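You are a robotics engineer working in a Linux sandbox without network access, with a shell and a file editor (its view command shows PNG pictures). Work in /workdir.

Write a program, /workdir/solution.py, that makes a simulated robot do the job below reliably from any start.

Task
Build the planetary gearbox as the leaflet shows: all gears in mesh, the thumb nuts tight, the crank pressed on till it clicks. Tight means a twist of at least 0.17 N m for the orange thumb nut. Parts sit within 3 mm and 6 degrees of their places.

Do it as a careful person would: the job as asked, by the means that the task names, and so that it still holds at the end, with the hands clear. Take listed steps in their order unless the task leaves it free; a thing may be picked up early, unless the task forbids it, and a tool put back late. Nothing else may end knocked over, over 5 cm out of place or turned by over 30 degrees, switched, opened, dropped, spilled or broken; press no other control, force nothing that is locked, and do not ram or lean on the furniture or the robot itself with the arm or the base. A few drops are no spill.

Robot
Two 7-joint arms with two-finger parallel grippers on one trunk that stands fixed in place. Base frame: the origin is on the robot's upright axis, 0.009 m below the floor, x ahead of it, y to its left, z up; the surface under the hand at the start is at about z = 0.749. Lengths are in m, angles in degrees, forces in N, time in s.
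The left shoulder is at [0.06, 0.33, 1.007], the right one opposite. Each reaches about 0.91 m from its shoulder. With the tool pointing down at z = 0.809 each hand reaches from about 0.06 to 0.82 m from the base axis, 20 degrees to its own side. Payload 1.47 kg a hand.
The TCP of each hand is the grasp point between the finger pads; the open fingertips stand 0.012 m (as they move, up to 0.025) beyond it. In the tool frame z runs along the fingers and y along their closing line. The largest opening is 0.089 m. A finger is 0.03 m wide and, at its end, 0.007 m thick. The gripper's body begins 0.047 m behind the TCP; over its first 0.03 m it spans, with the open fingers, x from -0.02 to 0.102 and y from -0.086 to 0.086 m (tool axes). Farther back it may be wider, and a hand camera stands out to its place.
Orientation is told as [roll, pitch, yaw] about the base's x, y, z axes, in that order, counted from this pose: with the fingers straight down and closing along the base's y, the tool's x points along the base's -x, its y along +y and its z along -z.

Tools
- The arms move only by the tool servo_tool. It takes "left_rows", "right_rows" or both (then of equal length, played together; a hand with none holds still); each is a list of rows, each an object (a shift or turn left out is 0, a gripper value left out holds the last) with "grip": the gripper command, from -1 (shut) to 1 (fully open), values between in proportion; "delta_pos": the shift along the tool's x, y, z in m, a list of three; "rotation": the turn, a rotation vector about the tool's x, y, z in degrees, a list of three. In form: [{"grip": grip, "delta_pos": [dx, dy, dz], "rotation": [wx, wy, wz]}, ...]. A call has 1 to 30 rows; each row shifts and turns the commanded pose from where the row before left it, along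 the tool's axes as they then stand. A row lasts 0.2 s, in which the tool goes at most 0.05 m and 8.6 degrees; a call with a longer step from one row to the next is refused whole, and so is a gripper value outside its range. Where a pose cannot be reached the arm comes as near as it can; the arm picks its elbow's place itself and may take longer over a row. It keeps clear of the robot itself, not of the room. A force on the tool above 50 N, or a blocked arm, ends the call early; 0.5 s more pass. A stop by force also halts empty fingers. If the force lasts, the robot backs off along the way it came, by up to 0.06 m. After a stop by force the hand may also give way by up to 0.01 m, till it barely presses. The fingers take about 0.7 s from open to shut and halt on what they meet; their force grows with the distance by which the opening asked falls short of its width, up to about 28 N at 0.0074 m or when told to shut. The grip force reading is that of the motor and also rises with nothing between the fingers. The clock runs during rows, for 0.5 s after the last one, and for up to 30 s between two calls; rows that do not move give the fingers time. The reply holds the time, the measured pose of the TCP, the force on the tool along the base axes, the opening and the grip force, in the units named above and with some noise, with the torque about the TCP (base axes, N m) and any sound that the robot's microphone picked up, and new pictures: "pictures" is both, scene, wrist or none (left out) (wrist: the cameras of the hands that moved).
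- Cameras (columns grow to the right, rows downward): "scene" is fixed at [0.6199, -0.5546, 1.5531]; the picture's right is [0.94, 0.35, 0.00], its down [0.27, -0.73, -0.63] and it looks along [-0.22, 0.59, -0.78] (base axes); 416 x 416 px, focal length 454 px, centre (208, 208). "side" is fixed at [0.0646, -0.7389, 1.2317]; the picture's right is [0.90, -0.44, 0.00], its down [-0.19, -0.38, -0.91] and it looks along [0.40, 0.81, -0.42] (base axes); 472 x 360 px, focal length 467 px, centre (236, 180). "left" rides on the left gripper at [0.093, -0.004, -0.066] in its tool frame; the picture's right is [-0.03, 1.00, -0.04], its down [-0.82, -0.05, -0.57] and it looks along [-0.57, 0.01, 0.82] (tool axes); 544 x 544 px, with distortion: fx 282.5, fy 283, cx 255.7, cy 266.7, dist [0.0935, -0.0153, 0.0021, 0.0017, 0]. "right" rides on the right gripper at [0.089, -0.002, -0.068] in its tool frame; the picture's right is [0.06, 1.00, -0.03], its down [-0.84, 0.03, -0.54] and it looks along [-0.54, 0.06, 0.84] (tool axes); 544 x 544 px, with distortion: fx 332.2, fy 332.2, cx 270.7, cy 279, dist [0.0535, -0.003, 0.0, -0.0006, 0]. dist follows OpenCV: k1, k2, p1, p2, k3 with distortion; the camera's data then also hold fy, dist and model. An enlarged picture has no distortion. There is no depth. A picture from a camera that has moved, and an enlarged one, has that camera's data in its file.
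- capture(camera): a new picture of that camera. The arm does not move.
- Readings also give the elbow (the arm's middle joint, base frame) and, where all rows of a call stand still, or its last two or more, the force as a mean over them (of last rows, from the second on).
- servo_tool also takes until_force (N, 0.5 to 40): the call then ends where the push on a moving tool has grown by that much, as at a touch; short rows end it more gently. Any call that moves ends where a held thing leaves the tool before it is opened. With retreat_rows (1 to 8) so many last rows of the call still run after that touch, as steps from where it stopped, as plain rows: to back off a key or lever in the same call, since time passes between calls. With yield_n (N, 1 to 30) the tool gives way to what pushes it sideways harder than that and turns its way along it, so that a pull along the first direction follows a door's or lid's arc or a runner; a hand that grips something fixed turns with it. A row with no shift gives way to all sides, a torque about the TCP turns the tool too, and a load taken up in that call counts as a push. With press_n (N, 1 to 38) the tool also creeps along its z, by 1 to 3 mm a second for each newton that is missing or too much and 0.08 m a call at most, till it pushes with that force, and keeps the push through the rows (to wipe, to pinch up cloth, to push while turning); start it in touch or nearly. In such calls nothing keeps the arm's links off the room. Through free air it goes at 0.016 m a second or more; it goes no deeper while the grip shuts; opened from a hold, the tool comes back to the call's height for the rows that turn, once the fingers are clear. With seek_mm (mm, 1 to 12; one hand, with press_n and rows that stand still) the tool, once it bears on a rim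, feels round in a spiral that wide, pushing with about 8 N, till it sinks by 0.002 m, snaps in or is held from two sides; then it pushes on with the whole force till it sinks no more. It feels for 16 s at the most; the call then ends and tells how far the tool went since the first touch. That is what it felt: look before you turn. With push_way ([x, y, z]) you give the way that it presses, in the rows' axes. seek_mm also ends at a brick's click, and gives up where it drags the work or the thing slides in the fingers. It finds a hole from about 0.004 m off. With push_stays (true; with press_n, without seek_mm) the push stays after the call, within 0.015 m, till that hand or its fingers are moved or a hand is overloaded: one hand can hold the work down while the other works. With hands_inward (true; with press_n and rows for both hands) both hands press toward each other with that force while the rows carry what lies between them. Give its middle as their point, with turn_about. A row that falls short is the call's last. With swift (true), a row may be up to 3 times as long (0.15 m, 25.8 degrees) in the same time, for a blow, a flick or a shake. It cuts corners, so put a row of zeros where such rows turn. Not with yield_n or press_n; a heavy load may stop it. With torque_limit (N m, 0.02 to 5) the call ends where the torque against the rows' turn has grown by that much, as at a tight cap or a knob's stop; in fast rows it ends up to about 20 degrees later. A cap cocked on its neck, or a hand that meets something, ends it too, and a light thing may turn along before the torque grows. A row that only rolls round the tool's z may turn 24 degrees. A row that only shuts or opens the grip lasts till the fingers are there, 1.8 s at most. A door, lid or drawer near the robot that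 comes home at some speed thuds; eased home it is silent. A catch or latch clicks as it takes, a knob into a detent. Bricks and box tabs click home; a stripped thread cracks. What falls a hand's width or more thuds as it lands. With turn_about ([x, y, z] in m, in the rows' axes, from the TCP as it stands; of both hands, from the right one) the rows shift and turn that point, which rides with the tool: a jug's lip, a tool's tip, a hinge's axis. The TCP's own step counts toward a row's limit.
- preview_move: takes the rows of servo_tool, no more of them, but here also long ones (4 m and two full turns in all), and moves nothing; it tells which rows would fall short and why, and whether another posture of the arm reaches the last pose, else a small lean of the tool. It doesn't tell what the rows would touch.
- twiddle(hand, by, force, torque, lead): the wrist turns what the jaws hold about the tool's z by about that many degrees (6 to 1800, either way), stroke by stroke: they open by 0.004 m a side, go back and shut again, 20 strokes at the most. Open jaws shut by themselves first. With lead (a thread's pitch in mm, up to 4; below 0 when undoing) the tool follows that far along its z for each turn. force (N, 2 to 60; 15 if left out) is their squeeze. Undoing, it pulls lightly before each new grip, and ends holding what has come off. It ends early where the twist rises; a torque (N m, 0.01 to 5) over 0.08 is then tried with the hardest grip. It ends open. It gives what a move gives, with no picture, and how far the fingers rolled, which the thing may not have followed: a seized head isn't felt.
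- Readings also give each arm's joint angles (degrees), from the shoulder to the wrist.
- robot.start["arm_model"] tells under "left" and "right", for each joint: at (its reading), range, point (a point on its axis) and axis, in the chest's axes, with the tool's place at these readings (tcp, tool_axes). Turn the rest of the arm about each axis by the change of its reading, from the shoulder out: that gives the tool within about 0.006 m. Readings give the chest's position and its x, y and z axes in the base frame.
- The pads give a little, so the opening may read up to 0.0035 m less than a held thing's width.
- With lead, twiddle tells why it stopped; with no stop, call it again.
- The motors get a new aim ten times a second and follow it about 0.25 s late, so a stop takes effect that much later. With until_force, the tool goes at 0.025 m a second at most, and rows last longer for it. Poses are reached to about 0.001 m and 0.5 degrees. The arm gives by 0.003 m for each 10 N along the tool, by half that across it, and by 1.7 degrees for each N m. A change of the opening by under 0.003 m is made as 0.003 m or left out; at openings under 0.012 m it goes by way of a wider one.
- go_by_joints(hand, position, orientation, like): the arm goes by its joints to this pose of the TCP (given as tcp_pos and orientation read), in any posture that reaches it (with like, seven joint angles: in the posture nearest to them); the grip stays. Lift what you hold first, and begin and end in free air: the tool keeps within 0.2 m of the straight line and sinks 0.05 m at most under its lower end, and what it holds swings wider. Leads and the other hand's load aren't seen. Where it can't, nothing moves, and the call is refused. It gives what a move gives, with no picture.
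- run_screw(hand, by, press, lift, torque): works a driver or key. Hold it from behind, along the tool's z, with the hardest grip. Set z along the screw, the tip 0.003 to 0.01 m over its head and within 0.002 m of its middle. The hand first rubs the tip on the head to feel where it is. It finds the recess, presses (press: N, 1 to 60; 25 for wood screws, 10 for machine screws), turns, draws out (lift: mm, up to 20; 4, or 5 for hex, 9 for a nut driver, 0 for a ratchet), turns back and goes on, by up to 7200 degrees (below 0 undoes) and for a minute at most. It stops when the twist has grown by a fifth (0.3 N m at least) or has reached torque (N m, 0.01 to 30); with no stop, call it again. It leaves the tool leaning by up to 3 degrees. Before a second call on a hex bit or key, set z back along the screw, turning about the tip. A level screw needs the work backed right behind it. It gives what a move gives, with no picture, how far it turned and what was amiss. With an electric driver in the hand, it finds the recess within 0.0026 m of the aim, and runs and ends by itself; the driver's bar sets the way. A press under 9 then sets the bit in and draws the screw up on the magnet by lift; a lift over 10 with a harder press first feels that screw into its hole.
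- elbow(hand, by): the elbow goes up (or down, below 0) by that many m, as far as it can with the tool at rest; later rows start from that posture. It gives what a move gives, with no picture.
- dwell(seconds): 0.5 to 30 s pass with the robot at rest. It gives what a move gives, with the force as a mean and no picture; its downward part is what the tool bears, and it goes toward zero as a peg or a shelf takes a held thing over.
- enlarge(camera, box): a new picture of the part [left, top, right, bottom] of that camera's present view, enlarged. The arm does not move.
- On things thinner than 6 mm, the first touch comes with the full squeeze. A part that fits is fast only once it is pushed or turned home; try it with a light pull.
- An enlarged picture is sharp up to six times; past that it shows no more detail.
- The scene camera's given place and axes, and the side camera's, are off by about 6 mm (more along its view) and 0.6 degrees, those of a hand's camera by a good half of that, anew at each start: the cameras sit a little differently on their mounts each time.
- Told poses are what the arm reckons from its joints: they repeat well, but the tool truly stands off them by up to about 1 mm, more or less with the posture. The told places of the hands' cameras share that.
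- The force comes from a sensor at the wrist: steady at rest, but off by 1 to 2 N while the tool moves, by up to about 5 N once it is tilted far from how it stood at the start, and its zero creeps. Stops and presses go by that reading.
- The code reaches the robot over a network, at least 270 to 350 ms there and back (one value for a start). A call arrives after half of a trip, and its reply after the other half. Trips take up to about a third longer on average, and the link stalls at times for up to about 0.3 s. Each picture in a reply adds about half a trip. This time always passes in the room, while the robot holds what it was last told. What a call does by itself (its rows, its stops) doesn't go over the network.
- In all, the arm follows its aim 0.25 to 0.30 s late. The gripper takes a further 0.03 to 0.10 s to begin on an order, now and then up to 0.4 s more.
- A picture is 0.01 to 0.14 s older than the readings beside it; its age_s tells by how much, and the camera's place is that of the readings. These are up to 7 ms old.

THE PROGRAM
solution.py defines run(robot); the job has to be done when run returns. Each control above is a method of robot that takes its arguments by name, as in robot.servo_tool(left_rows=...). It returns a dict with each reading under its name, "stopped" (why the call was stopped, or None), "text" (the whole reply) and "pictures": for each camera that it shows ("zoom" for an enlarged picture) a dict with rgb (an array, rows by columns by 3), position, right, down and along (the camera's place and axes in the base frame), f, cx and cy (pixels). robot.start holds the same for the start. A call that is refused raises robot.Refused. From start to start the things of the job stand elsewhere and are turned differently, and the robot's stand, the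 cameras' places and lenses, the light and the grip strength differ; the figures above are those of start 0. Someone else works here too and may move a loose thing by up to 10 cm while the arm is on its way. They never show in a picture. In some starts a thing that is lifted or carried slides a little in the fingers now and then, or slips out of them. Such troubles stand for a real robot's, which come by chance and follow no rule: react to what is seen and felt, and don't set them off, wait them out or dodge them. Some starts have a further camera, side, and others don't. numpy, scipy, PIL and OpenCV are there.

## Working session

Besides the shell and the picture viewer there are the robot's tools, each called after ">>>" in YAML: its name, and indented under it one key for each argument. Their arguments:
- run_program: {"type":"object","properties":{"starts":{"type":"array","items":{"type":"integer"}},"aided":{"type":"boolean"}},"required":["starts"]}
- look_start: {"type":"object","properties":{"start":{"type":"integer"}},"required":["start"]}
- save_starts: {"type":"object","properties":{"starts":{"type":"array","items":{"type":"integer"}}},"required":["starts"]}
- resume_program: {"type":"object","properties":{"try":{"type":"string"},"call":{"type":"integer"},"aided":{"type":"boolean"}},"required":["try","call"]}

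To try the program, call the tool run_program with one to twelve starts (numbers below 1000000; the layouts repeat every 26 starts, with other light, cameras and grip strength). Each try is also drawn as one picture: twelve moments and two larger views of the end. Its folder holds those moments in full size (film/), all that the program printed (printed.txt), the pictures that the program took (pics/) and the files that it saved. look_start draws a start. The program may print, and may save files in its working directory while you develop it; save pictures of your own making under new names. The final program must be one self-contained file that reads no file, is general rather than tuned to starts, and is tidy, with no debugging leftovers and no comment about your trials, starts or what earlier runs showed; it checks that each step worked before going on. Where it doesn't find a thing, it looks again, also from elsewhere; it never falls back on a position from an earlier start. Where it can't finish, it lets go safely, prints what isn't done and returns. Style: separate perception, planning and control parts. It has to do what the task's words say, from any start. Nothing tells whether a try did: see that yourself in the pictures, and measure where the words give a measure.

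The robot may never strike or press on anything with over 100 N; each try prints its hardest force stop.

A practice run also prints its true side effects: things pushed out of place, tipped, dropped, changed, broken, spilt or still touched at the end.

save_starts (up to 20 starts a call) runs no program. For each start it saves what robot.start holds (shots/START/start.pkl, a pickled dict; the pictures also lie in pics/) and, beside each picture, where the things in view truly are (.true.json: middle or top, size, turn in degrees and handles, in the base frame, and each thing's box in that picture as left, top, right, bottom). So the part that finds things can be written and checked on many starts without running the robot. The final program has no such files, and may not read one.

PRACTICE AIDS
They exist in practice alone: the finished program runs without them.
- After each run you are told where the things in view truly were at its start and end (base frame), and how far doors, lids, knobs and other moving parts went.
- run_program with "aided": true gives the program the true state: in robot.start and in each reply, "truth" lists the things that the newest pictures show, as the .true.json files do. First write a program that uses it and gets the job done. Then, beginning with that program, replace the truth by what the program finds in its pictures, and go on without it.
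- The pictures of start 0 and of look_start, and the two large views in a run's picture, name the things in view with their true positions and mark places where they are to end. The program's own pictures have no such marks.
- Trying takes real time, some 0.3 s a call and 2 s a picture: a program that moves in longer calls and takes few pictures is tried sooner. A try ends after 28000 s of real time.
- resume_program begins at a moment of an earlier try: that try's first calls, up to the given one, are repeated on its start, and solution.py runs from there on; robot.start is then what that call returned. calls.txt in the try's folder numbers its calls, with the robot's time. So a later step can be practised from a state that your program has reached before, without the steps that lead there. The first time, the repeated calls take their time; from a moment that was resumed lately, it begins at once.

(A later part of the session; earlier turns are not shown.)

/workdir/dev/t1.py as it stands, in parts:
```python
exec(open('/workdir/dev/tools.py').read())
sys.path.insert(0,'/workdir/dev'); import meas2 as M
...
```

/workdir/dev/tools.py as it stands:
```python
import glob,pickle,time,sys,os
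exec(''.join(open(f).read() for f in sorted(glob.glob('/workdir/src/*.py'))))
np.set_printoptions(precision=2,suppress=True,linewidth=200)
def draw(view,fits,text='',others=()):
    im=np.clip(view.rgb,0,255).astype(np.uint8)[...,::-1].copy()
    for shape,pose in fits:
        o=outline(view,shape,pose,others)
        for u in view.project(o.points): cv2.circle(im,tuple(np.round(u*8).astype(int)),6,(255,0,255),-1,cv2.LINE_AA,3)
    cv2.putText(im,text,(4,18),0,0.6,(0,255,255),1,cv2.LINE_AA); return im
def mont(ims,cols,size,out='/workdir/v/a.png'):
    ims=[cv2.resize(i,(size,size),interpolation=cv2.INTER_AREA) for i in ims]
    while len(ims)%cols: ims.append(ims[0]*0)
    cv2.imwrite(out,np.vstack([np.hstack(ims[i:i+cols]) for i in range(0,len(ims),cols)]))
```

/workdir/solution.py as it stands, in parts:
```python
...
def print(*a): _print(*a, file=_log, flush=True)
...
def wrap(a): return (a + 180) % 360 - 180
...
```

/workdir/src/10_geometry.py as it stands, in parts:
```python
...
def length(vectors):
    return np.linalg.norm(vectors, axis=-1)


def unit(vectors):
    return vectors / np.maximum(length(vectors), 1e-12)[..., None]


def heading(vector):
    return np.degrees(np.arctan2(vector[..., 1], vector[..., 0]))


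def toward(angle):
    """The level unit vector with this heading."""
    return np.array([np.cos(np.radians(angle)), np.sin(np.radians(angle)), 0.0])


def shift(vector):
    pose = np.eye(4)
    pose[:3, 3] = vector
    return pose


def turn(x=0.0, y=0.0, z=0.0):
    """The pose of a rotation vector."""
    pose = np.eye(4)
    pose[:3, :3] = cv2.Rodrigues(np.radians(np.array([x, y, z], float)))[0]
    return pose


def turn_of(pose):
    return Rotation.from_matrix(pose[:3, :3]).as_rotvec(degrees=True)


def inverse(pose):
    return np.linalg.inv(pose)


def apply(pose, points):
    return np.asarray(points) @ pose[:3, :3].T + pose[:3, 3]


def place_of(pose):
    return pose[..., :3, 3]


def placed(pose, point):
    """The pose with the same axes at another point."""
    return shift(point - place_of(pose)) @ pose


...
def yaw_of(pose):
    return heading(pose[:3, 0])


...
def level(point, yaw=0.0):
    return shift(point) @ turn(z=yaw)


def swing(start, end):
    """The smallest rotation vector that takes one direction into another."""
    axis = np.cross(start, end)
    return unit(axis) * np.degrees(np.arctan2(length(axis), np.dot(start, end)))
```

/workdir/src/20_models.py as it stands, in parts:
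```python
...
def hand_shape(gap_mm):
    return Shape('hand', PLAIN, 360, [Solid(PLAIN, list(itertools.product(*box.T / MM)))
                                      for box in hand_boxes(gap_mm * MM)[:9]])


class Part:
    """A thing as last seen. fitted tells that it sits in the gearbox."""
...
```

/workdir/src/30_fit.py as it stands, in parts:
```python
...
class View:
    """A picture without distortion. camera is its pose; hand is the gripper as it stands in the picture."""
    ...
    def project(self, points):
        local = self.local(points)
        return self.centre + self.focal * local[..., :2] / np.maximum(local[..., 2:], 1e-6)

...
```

```bash
cd /workdir && cat > src/50_reach.py <<'EOF'
# ----------------------------------------------------------------------------------------------------------------
# Planning: what an arm reaches
# ----------------------------------------------------------------------------------------------------------------

ROW_SHIFT, ROW_TURN = 0.04, 7.5


def hand_pose(point, yaw, lean=0.0):
    """The tool at a point with its camera looking toward yaw; a lean swings the fingers toward the camera's side."""
    return level(point, yaw) @ turn(y=lean) @ FINGERS_DOWN


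class Reach:
    """An arm seen as a shoulder, an elbow above the line to the wrist, and a wrist that can't turn all round."""

    UPPER_ARM, FOREARM, WRIST_OFFSET, HAND = 0.2977, 0.3512, 0.076, 0.247

    def __init__(self, shoulder):
        self.shoulder = shoulder

    def bearing(self, point):
        return heading(point - self.shoulder)

    def distance(self, point):
        return length((point - self.shoulder)[:2])

    def coordinates(self, pose):
        """Place, lean (a rotation vector) and twist, which is 0 with the camera away from the shoulder."""
        lean = swing(-UP, pose[:3, 2])
        return np.r_[place_of(pose), lean, wrap(yaw_of(turn(*-lean) @ pose) - self.bearing(place_of(pose)))]

    def pose_at(self, coordinates):
        point, lean, twist = coordinates[:3], coordinates[3:6], coordinates[6]
        return shift(point) @ turn(*lean) @ hand_pose(0, twist + self.bearing(point) + 180)

    def joints(self, pose):
        """The places of the elbow, of the wrist's joint and of the top of the hand."""
        along = pose[:3, 2]
        top = place_of(pose) - self.HAND * along
        wrist = top - self.WRIST_OFFSET * unit(np.cross(along, toward(self.bearing(top) + 90)))
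        span = np.clip(length(wrist - self.shoulder), 0.1, self.UPPER_ARM + self.FOREARM)
        out = (span ** 2 + self.UPPER_ARM ** 2 - self.FOREARM ** 2) / (2 * span)
        line = unit(wrist - self.shoulder)
        rise = np.sqrt(max(self.UPPER_ARM ** 2 - out ** 2, 0)) * unit(UP - line * line[2])
        return self.shoulder + out * line + rise, wrist, top

    def strain(self, pose):
        """0 for an easy pose, 1 or more near a limit and infinite beyond it."""
        _, wrist, top = self.joints(pose)
        along, bearing = pose[:3, 2], self.bearing(top)
        sideways, inward = (np.degrees(np.arcsin(along @ toward(bearing + angle))) for angle in (90, 180))
        shares = np.array([(length(wrist - self.shoulder) - 0.59) / 0.045,
                           (0.3 - self.distance(top)) / 0.08,
                           (abs(self.coordinates(pose)[6]) + abs(sideways) - 125) / 33,
                           (abs(sideways) - 5) / 35, (inward - 10) / 25])
        return np.inf if shares.max() > 1 else (np.maximum(shares, 0) ** 2).sum()

    def line(self, start, end, step=ROW_SHIFT):
        """The poses of the rows that lead from one pose to another."""
        first, last = self.coordinates(start), self.coordinates(end)
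        count = max(1, int(np.ceil(length(last[:3] - first[:3]) / step - 1e-6)))
        while True:
            poses = [self.pose_at(stage) for stage in np.linspace(first, last, count + 1)]
            widest = max(length(turn_of(inverse(before) @ after)) for before, after in itertools.pairwise(poses))
            if widest <= ROW_TURN:
                return poses[1:]
            count = int(np.ceil(count * widest / ROW_TURN))


EOF
cat > src/70_control.py <<'EOF'
# ----------------------------------------------------------------------------------------------------------------
# Control: one arm with its gripper and camera
# ----------------------------------------------------------------------------------------------------------------

class Setback(Exception):
    """A step didn't go as planned; it may be tried anew."""


def camera_pose(picture):
    pose = shift(picture['position'])
    axes = np.transpose([picture[axis] for axis in ('right', 'down', 'along')])
    pose[:3, :3] = Rotation.from_matrix(axes).as_matrix()
    return pose


class Arm:
    """aim is the commanded pose, from which each row starts, and pose the measured one."""

    def __init__(self, robot, side):
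        self.robot, self.side = robot, side
        start = robot.start
        self.reach = Reach(start['chest position'] + np.array(start['arm_model'][side]['point'][0]))
        self.outward = np.sign(self.reach.shoulder[1])
        self.pose = self.force = self.gap = None
        self.read(start)
        self.aim = self.pose
        self.lens = start['pictures'][side]
        self.mount = inverse(self.pose) @ camera_pose(self.lens)
        self.mount_error = np.eye(4)

    def read(self, reply):
        orientation = Rotation.from_euler('xyz', reply[f'{self.side}_orientation'], degrees=True)
        self.pose = shift(reply[f'{self.side}_tcp_pos']) @ turn(*orientation.as_rotvec(degrees=True)) @ FINGERS_DOWN
        self.force, self.gap = np.array(reply[f'{self.side}_wrist_force']), reply[f'{self.side}_finger_gap']
        return reply

    def send(self, rows, **options):
        return self.read(self.robot.servo_tool(**{f'{self.side}_rows': rows}, **options))

    def follow(self, poses, **options):
        """Goes through the poses, one to a row. Tells whether the last one was reached."""
        for first in range(0, len(poses), 30):
            stretch = [self.aim] + poses[first:first + 30]
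            steps = [inverse(before) @ after for before, after in itertools.pairwise(stretch)]
            reply = self.send([{'delta_pos': place_of(step).tolist(), 'rotation': turn_of(step).tolist()}
                               for step in steps], **options)
            if reply['stopped'] or 'out of reach' in reply['text']:
                self.aim = self.pose
                return False
            lag = inverse(stretch[-1]) @ self.pose
            self.aim = stretch[-1] @ shift(0.15 * place_of(lag)) @ turn(*0.15 * turn_of(lag))
        return True

    def move(self, *goals, step=ROW_SHIFT, **options):
        legs = itertools.pairwise([self.aim, *goals])
        return self.follow([pose for leg in legs for pose in self.reach.line(*leg, step)], **options)

    def look(self, point=None, radius=None):
        """A view of all that the camera sees, or of a ball about a point."""
        size = np.array(self.lens['rgb'].shape[1::-1])
        centre, half = size / 2, size.min() / 2
        if point is not None:
            local = apply(inverse(self.pose @ self.mount @ self.mount_error), point)
            slope = local[:2] / max(local[2], 0.02)
            bulge = np.polyval([self.lens['dist'][1], self.lens['dist'][0], 1], min(slope @ slope, 1))
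            half = np.clip(self.lens['f'] * bulge * radius / max(local[2], 0.02), half / 6, half)
            centre = np.clip([self.lens['cx'], self.lens['cy']] + self.lens['f'] * bulge * slope, half, size - half)
        box = np.clip(np.r_[centre - half, centre + half], 0, np.r_[size, size])
        picture = self.robot.enlarge(camera=self.side, box=box.tolist())['pictures']['zoom']
        told = camera_pose(picture)
        self.pose = told @ inverse(self.mount)
        return View(picture['rgb'], told @ self.mount_error, picture['f'], (picture['cx'], picture['cy']),
                    Part(hand_shape(round(self.gap / MM)), self.pose))


EOF
cat > dev/e4.py <<'EOF'
import pickle, time
def run(robot):
    log = open('log.txt', 'w'); print(time.time(), file=log)
    arms = [Arm(robot, s) for s in ('left', 'right')]
    out = {}
    enl = robot.enlarge; last = {}
    def enlarge(**k):
        r = enl(**k); last['p'] = r['pictures']['zoom']; last['t'] = r.get('truth'); return r
    robot.enlarge = enlarge
    def station(a, name, pose):
        for i in range(2):
            if not a.move(pose): print('short', a.side, name, i, place_of(a.pose), file=log)
            a.look(); out[a.side[0] + name + str(i)] = dict(last['p'], tool=a.pose, gap=a.gap, truth=last['t'])
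            right = (pose @ a.mount)[:3, 0]
            pose = shift(0.05 * right * np.sign(right[1]) * a.outward) @ pose
    for a in arms: a.move(placed(a.aim, [*place_of(a.aim)[:2], 1.12]), hand_pose([0.36, 0.4 * a.outward, 1.12], 45 * a.outward))
    for a in arms:
        s = a.outward
        station(a, 'A', hand_pose([0.36, 0.13 * s, 1.12], 5 * s))
        station(a, 'B', hand_pose([0.36, 0.36 * s, 1.12], 45 * s))
        station(a, 'C', hand_pose([0.42, 0.40 * s, 1.12], 180, 20))
        station(a, 'D', hand_pose([0.42, 0.12 * s, 1.12], 180, 20))
        station(a, 'E', hand_pose([0.64, 0.12 * s, 1.12], 180, 35))
        station(a, 'F', hand_pose([0.64, 0.40 * s, 1.12], 180, 35))
        a.move(hand_pose([0.3, 0.5 * s, 1.12], 90 * s))
    out['start'] = robot.start
    pickle.dump(out, open('survey.pkl', 'wb')); print(time.time(), file=log); log.close()
EOF
cat src/*.py dev/e4.py > solution.py; python3 -c "
exec(open('solution.py').read())
r=Reach(np.array([.06,.33,1.007]))
for p in (hand_pose([.36,.13,1.12],5),hand_pose([.36,.36,1.12],45),hand_pose([.64,.12,1.12],180,35),hand_pose([.42,.4,1.12],180,20),hand_pose([.3881,.2526,1.0896],0)): print(r.coordinates(p).round(2),r.strain(p),p[:3,2].round(2),np.round(r.joints(p),3).tolist())
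"; df -h /workdir | tail -1
```

```text
[ 3.6000e-01  1.3000e-01  1.1200e+00  0.0000e+00 -0.0000e+00  0.0000e+00
 -1.4131e+02] 0.244273551246188 [ 0.  0. -1.] [[0.01, 0.363, 1.299], [0.297, 0.172, 1.367], [0.36, 0.13, 1.367]]
[   0.36    0.36    1.12    0.     -0.      0.   -140.71] 0.22665081426267294 [ 0.  0. -1.] [[-0.055, 0.319, 1.282], [0.284, 0.352, 1.367], [0.36, 0.36, 1.367]]
[  0.64   0.12   1.12  -0.   -35.     0.    19.9 ] 0.07134650279808999 [ 0.57 -0.   -0.82] [[0.124, 0.299, 1.296], [0.44, 0.148, 1.282], [0.498, 0.12, 1.322]]
[  0.42   0.4    1.12  -0.   -20.     0.   -11.  ] 0.03864062492887772 [ 0.34 -0.   -0.94] [[-0.07, 0.297, 1.273], [0.266, 0.382, 1.327], [0.336, 0.4, 1.352]]
[   0.39    0.25    1.09    0.     -0.      0.   -166.73] inf [ 0.  0. -1.] [[-0.025, 0.35, 1.292], [0.314, 0.27, 1.337], [0.388, 0.253, 1.337]]
/dev/vda        252G  2.1G   80G   3% /
```

>>> run_program:
  starts: [1,6,16]
  aided: true

```text
start 1: the program ran to its end; ended at 90 s after 53 calls; force stops 0; side effects: none; picture: runs/012_start1/film.png
truly, at the start (base frame, m): gearbox base middle [0.605, -0.124, 0.779], turned -91.0 degrees; red bearing middle [0.432, -0.039, 0.745], turned -72.0 degrees; red bearing middle [0.468, -0.128, 0.745], turned -9.0 degrees; red bearing middle [0.793, -0.15, 0.745], turned 159.0 degrees; red bearing middle [0.497, -0.268, 0.745], turned -10.0 degrees; red bearing middle [0.433, -0.093, 0.745], turned 83.0 degrees; planet carrier middle [0.717, 0.058, 0.751], turned -149.0 degrees; ring gear middle [0.456, 0.123, 0.753], turned 154.0 degrees; planet gear middle [0.72, 0.186, 0.754], turned -49.0 degrees; planet gear middle [0.797, -0.233, 0.754], turned 70.0 degrees; planet gear middle [0.585, 0.059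, 0.754], turned -94.0 degrees; sun gear middle [0.653, -0.441, 0.769], turned 177.0 degrees; three-armed bridge middle [0.615, -0.295, 0.746], turned -95.0 degrees; white spacer middle [0.621, 0.147, 0.75], turned 10.0 degrees; white spacer middle [0.462, -0.485, 0.75], turned 162.0 degrees; white spacer middle [0.478, -0.356, 0.75], turned 179.0 degrees
truly, at the end (base frame, m): gearbox base middle [0.605, -0.124, 0.779], turned -91.0 degrees; red bearing middle [0.432, -0.039, 0.745], turned -72.0 degrees; red bearing middle [0.468, -0.128, 0.745], turned -9.0 degrees; red bearing middle [0.793, -0.15, 0.745], turned 159.0 degrees; red bearing middle [0.497, -0.268, 0.745], turned -10.0 degrees; red bearing middle [0.433, -0.093, 0.745], turned 83.0 degrees; planet carrier middle [0.717, 0.058, 0.751], turned -149.0 degrees; ring gear middle [0.456, 0.123, 0.753], turned 154.0 degrees; planet gear middle [0.72, 0.186, 0.754], turned -49.0 degrees; planet gear middle [0.797, -0.233, 0.754], turned 70.0 degrees; planet gear middle [0.585, 0.059, 0.754], turned -94.0 degrees; sun gear middle [0.653, -0.441, 0.769], turned 177.0 degrees; three-armed bridge middle [0.615, -0.295, 0.746], turned -95.0 degrees; white spacer middle [0.621, 0.147, 0.75], turned 10.0 degrees; white spacer middle [0.462, -0.485, 0.75], turned 162.0 degrees; white spacer middle [0.478, -0.356, 0.75], turned 179.0 degrees

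start 6: the program ran to its end; ended at 79 s after 52 calls; force stops 0; side effects: none; picture: runs/012_start6/film.png
truly, at the start (base frame, m): gearbox base middle [0.659, 0.026, 0.781], turned -81.0 degrees; red bearing middle [0.451, 0.044, 0.747], turned 105.0 degrees; red bearing middle [0.505, -0.129, 0.747], turned 154.0 degrees; red bearing middle [0.492, 0.103, 0.747], turned 175.0 degrees; red bearing middle [0.664, -0.443, 0.747], turned -62.0 degrees; red bearing middle [0.563, 0.119, 0.747], turned -140.0 degrees; planet carrier middle [0.624, 0.25, 0.753], turned 140.0 degrees; ring gear middle [0.515, 0.223, 0.756], turned -76.0 degrees; planet gear middle [0.417, 0.306, 0.756], turned -5.0 degrees; planet gear middle [0.583, 0.338, 0.756], turned -88.0 degrees; planet gear middle [0.781, 0.325, 0.756], turned 151.0 degrees; sun gear middle [0.707, -0.363, 0.772], turned -98.0 degrees; three-armed bridge middle [0.675, -0.194, 0.748], turned -81.0 degrees; white spacer middle [0.48, -0.281, 0.753], turned 13.0 degrees; white spacer middle [0.768, -0.139, 0.753], turned 170.0 degrees; white spacer middle [0.469, -0.202, 0.753], turned -11.0 degrees
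truly, at the end (base frame, m): gearbox base middle [0.659, 0.026, 0.781], turned -81.0 degrees; red bearing middle [0.451, 0.044, 0.747], turned 105.0 degrees; red bearing middle [0.505, -0.129, 0.747], turned 154.0 degrees; red bearing middle [0.492, 0.103, 0.747], turned 175.0 degrees; red bearing middle [0.664, -0.443, 0.747], turned -62.0 degrees; red bearing middle [0.563, 0.119, 0.747], turned -140.0 degrees; planet carrier middle [0.624, 0.25, 0.753], turned 140.0 degrees; ring gear middle [0.515, 0.223, 0.756], turned -76.0 degrees; planet gear middle [0.417, 0.306, 0.756], turned -5.0 degrees; planet gear middle [0.583, 0.338, 0.756], turned -88.0 degrees; planet gear middle [0.781, 0.325, 0.756], turned 151.0 degrees; sun gear middle [0.707, -0.363, 0.772], turned -98.0 degrees; three-armed bridge middle [0.675, -0.194, 0.748], turned -81.0 degrees; white spacer middle [0.48, -0.281, 0.753], turned 13.0 degrees; white spacer middle [0.768, -0.139, 0.753], turned 170.0 degrees; white spacer middle [0.469, -0.202, 0.753], turned -11.0 degrees

start 16: the program ran to its end; ended at 78 s after 52 calls; force stops 0; side effects: none; picture: runs/012_start16/film.png
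truly, at the start (base frame, m): gearbox base middle [0.758, 0.135, 0.773], turned -94.0 degrees; red bearing middle [0.64, 0.189, 0.739], turned 122.0 degrees; red bearing middle [0.598, 0.051, 0.739], turned 74.0 degrees; red bearing middle [0.941, 0.118, 0.739], turned -118.0 degrees; red bearing middle [0.605, 0.089, 0.739], turned 74.0 degrees; red bearing middle [0.925, 0.031, 0.739], turned 98.0 degrees; planet carrier middle [0.929, 0.264, 0.745], turned 174.0 degrees; ring gear middle [0.714, 0.387, 0.747], turned -146.0 degrees; planet gear middle [0.653, -0.147, 0.748], turned 17.0 degrees; planet gear middle [0.907, 0.499, 0.748], turned 6.0 degrees; planet gear middle [1.04, 0.418, 0.748], turned -145.0 degrees; sun gear middle [0.64, -0.088, 0.763], turned 120.0 degrees; three-armed bridge middle [0.753, -0.054, 0.74], turned -81.0 degrees; white spacer middle [0.881, 0.43, 0.744], turned -58.0 degrees; white spacer middle [0.588, -0.078, 0.744], turned -80.0 degrees; white spacer middle [0.726, -0.22, 0.744], turned 120.0 degrees
truly, at the end (base frame, m): gearbox base middle [0.758, 0.135, 0.773], turned -94.0 degrees; red bearing middle [0.64, 0.189, 0.739], turned 122.0 degrees; red bearing middle [0.598, 0.051, 0.739], turned 74.0 degrees; red bearing middle [0.941, 0.118, 0.739], turned -118.0 degrees; red bearing middle [0.605, 0.089, 0.739], turned 74.0 degrees; red bearing middle [0.925, 0.031, 0.739], turned 98.0 degrees; planet carrier middle [0.929, 0.264, 0.745], turned 174.0 degrees; ring gear middle [0.714, 0.387, 0.747], turned -146.0 degrees; planet gear middle [0.653, -0.147, 0.748], turned 17.0 degrees; planet gear middle [0.907, 0.499, 0.748], turned 6.0 degrees; planet gear middle [1.04, 0.418, 0.748], turned -145.0 degrees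; sun gear middle [0.64, -0.088, 0.763], turned 120.0 degrees; three-armed bridge middle [0.753, -0.054, 0.74], turned -81.0 degrees; white spacer middle [0.881, 0.43, 0.744], turned -58.0 degrees; white spacer middle [0.588, -0.078, 0.744], turned -80.0 degrees; white spacer middle [0.726, -0.22, 0.744], turned 120.0 degrees
```

```bash
cd /workdir; for s in 1 6 16; do cat runs/012_start$s/log.txt; done; cat > /tmp/a.py <<'EOF'
exec(open('/workdir/dev/tools.py').read())
S=pickle.load(open('/workdir/runs/012_start%s/survey.pkl'%sys.argv[1],'rb'))
mont([cv2.putText(S[a+n+'0']['rgb'][...,::-1].copy(),a+n,(5,25),0,1,(0,255,255),2) for a in 'lr' for n in 'ABCDEF'],4,400)
EOF
python3 /tmp/a.py 1
```

```text
1799024203.1002402
1799024269.9331107
1799024202.9541934
1799024262.6851926
1799024203.539848
1799024262.3996453
```

View /workdir/v/a.png

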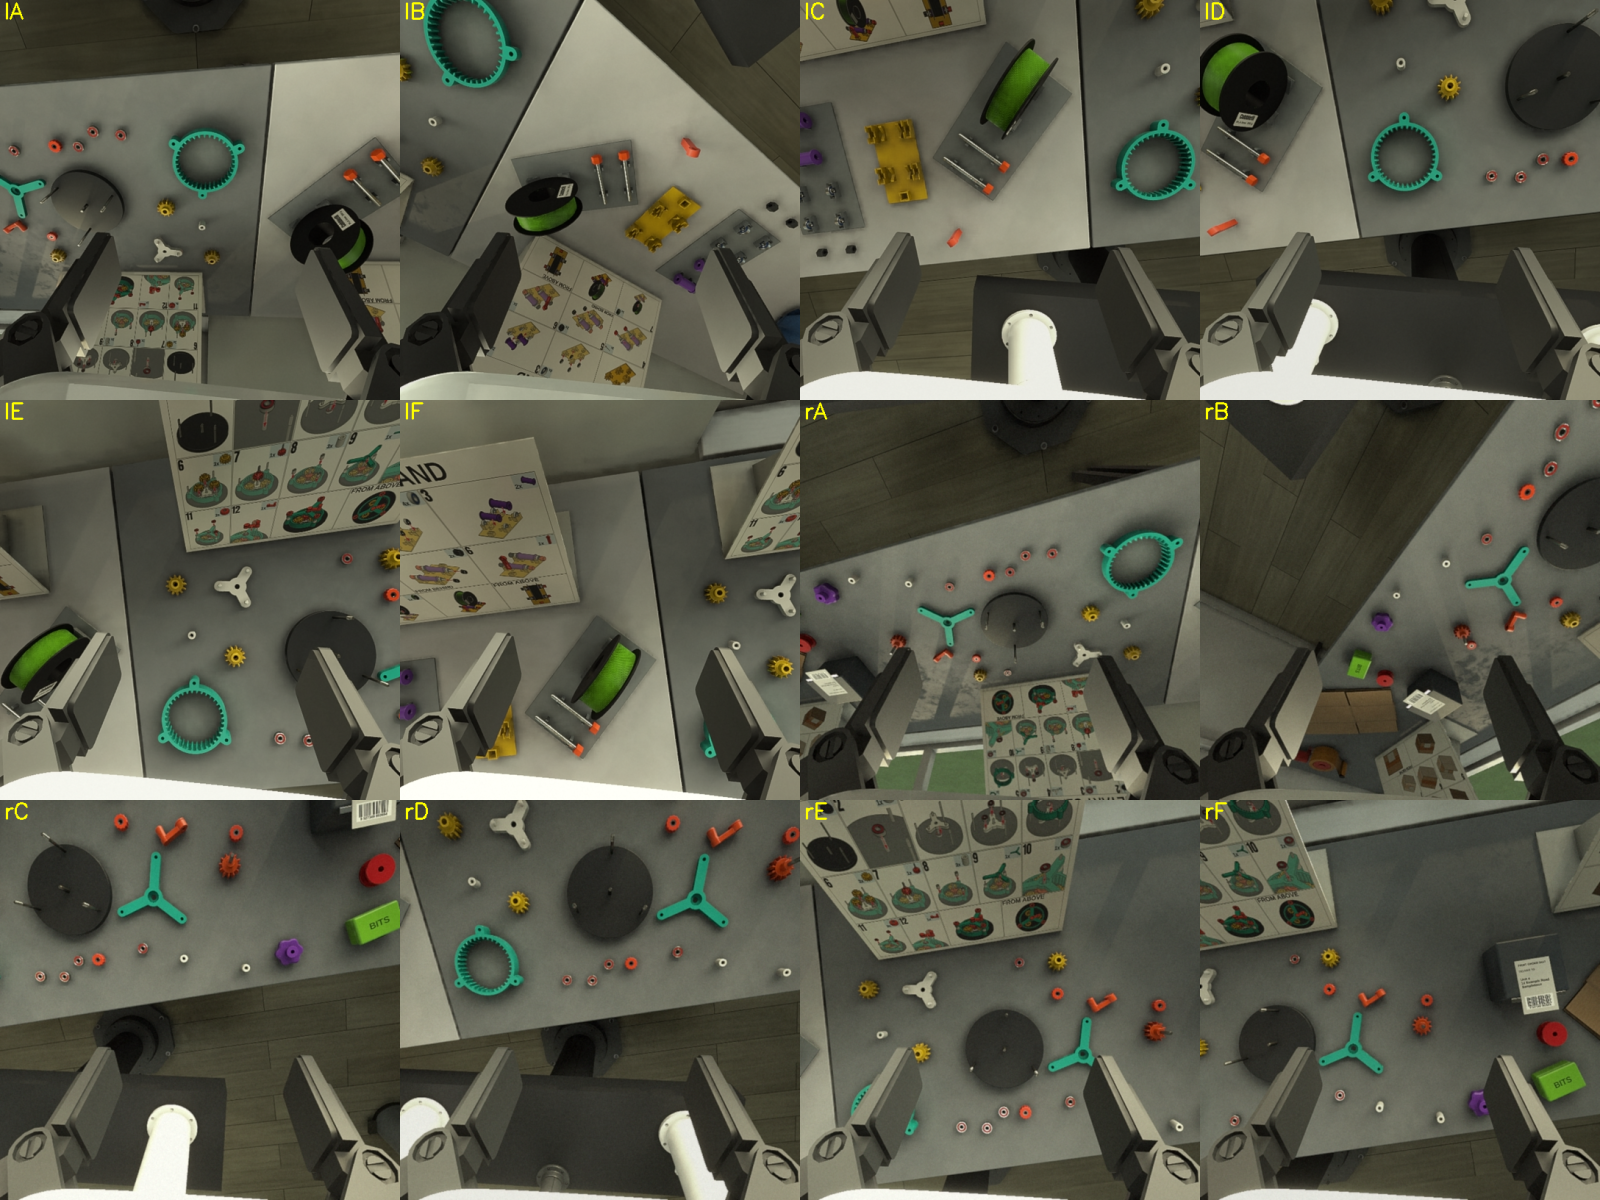

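```bash
cd /workdir && cat > src/40_survey.py <<'EOF'
# ----------------------------------------------------------------------------------------------------------------
# Perception: the bench as a whole
# ----------------------------------------------------------------------------------------------------------------

BENCH_LOW, BENCH_HIGH = np.array([0.17, -0.72, 0.70]), np.array([1.1, 0.72, 1.08])
CELL = 1.5 * MM


def hand_mask(view):
    """The pixels that the gripper may cover."""
    mask = np.zeros(view.rgb.shape[:2], np.uint8)
    for solid in view.hand.shape.solids:
        pixels = np.clip(view.project(apply(view.hand.pose, solid.corners)), -5000, 5000)
        cv2.fillConvexPoly(mask, cv2.convexHull(pixels.astype(np.int32)), 1)
    return cv2.dilate(mask, np.ones((25, 25))) > 0


def stereo_points(first, second):
    """Points on whatever has a pattern, from two views that were taken side by side."""
    left, right = (first, second) if first.local(place_of(second.camera))[0] > 0 else (second, first)
    baseline = place_of(right.camera) - place_of(left.camera)
    down = unit(np.cross(left.camera[:3, 2], baseline))
    axes = np.c_[unit(baseline), down, np.cross(unit(baseline), down)]
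    lens = np.array([[left.focal, 0, left.centre[0]], [0, left.focal, left.centre[1]], [0, 0, 1]])
    greys, masks, margin = [], [], 128
    for view in (left, right):
        warp = lens @ axes.T @ view.camera[:3, :3] @ inverse(lens)
        grey = cv2.warpPerspective(np.sqrt(255 * view.rgb.mean(axis=2)), warp, tuple(view.size),
                                   borderMode=cv2.BORDER_REPLICATE)
        greys.append(np.pad(grey.round().astype(np.uint8), ((0, 0), (margin, 0))))
        masks.append(hand_mask(view))
    matcher = cv2.StereoSGBM_create(0, margin, 7, P1=300, P2=1500, disp12MaxDiff=1, preFilterCap=31,
                                    uniquenessRatio=20, speckleWindowSize=300, speckleRange=1)
    disparity = matcher.compute(*greys)[:, margin:] / 16
    rows, columns = np.indices(disparity.shape, dtype=np.float32)
    sources = (columns - disparity).astype(np.float32)
    slopes = [cv2.Sobel(grey[:, margin:], cv2.CV_32F, 1, 0) for grey in greys]
    mine, other = slopes[0], cv2.remap(slopes[1] * ~masks[1], sources, rows, cv2.INTER_LINEAR)
    likeness = 2 * cv2.blur(mine * other, (11, 11)) / (cv2.blur(mine ** 2 + other ** 2, (11, 11)) + 20)
    good = (disparity > 8) & (sources > 3) & (likeness > 0.85) & (np.abs(mine) > 16) & ~masks[0]
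    local = np.c_[columns[good], rows[good], np.ones(good.sum())] @ inverse(lens).T
    points = place_of(left.camera) + local * (left.focal * length(baseline) / disparity[good, None]) @ axes.T
    return points[np.all((points > BENCH_LOW) & (points < BENCH_HIGH), axis=1)]


def plan_view(views, height):
    """The bench as seen from straight above at a height: the points of the cells and their median colours."""
    xs, ys = (np.arange(BENCH_LOW[axis], BENCH_HIGH[axis], CELL) for axis in (0, 1))
    points = np.stack(np.broadcast_arrays(xs[:, None], ys[None], height), axis=-1).astype(np.float32)
    layers, steepness = [], []
    for view in views:
        pixels = view.project(points).astype(np.float32)
        seen = cv2.remap(np.uint8(~hand_mask(view)), pixels, None, cv2.INTER_NEAREST)
        layers.append(cv2.remap(view.rgb, pixels, None, cv2.INTER_LINEAR, borderMode=cv2.BORDER_REPLICATE))
        steepness.append(seen * unit(place_of(view.camera) - points)[..., 2])
    return points, np.array(layers), np.array(steepness)


EOF
cat > dev/s1.py <<'EOF'
exec(open('/workdir/dev/tools.py').read())
def load(path):
    S=pickle.load(open(path,'rb')); st=S.pop('start')
    return {k:View(p['rgb'],camera_pose(p),p['f'],(p['cx'],p['cy']),Part(hand_shape(89),p['tool'])) for k,p in S.items()},st
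if __name__=='__main__':
  ims=[]
  for s in (1,6,16):
    V,st=load('/workdir/runs/012_start%d/survey.pkl'%s); zt=st['truth'][0]['foot_top_z'][0]; P=[]
    t=time.time()
    for k in V:
        if k[-1]=='0':
            p=stereo_points(V[k],V[k[:-1]+'1']); P.append(p); h,e=np.histogram(p[:,2]-zt,np.arange(-.03,.04,.002)); print(k[:2],len(p),'%.0f'%(e[h.argmax()]*1e3+1),end='; ')
    print(time.time()-t)
    P=np.vstack(P); pts,L,W=plan_view(list(V.values()),zt+.008)
    best=np.take_along_axis(L,W.argmax(0)[None,...,None],0)[0]
    H=np.zeros(best.shape[:2]); P=P[np.argsort(P[:,2])]; c=((P[:,:2]-BENCH_LOW[:2])/CELL).astype(int); H[c[:,0],c[:,1]]=P[:,2]-zt+.03
    hm=cv2.applyColorMap(np.uint8(np.clip(H/.33*255,0,255)),cv2.COLORMAP_TURBO); hm[H==0]=0
    ims.append(np.hstack([best[::-1,::-1,::-1].astype(np.uint8),hm[::-1,::-1]]))
  cv2.imwrite('/workdir/v/a.png',cv2.resize(np.vstack(ims),None,fx=.8,fy=.8,interpolation=cv2.INTER_AREA))
EOF
python3 dev/s1.py
```

```text
lA 19949 7; lB 20117 -1; lC 19452 -1; lD 19700 9; lE 27003 7; lF 19787 1; rA 16308 5; rB 14321 5; rC 14264 13; rD 17212 17; rE 30256 11; rF 18613 11; 1.1412785053253174
lA 20766 9; lB 24798 -1; lC 24859 -1; lD 21927 1; lE 34340 3; lF 25662 -5; rA 14799 9; rB 10634 -1; rC 11984 7; rD 12612 5; rE 23173 9; rF 17432 5; 1.151573657989502
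lA 10014 9; lB 8315 13; lC 4274 3; lD 9047 11; lE 21000 13; lF 20127 5; rA 10570 1; rB 8297 -9; rC 12026 3; rD 13533 3; rE 24374 3; rF 19568 -1; 1.1387295722961426
```

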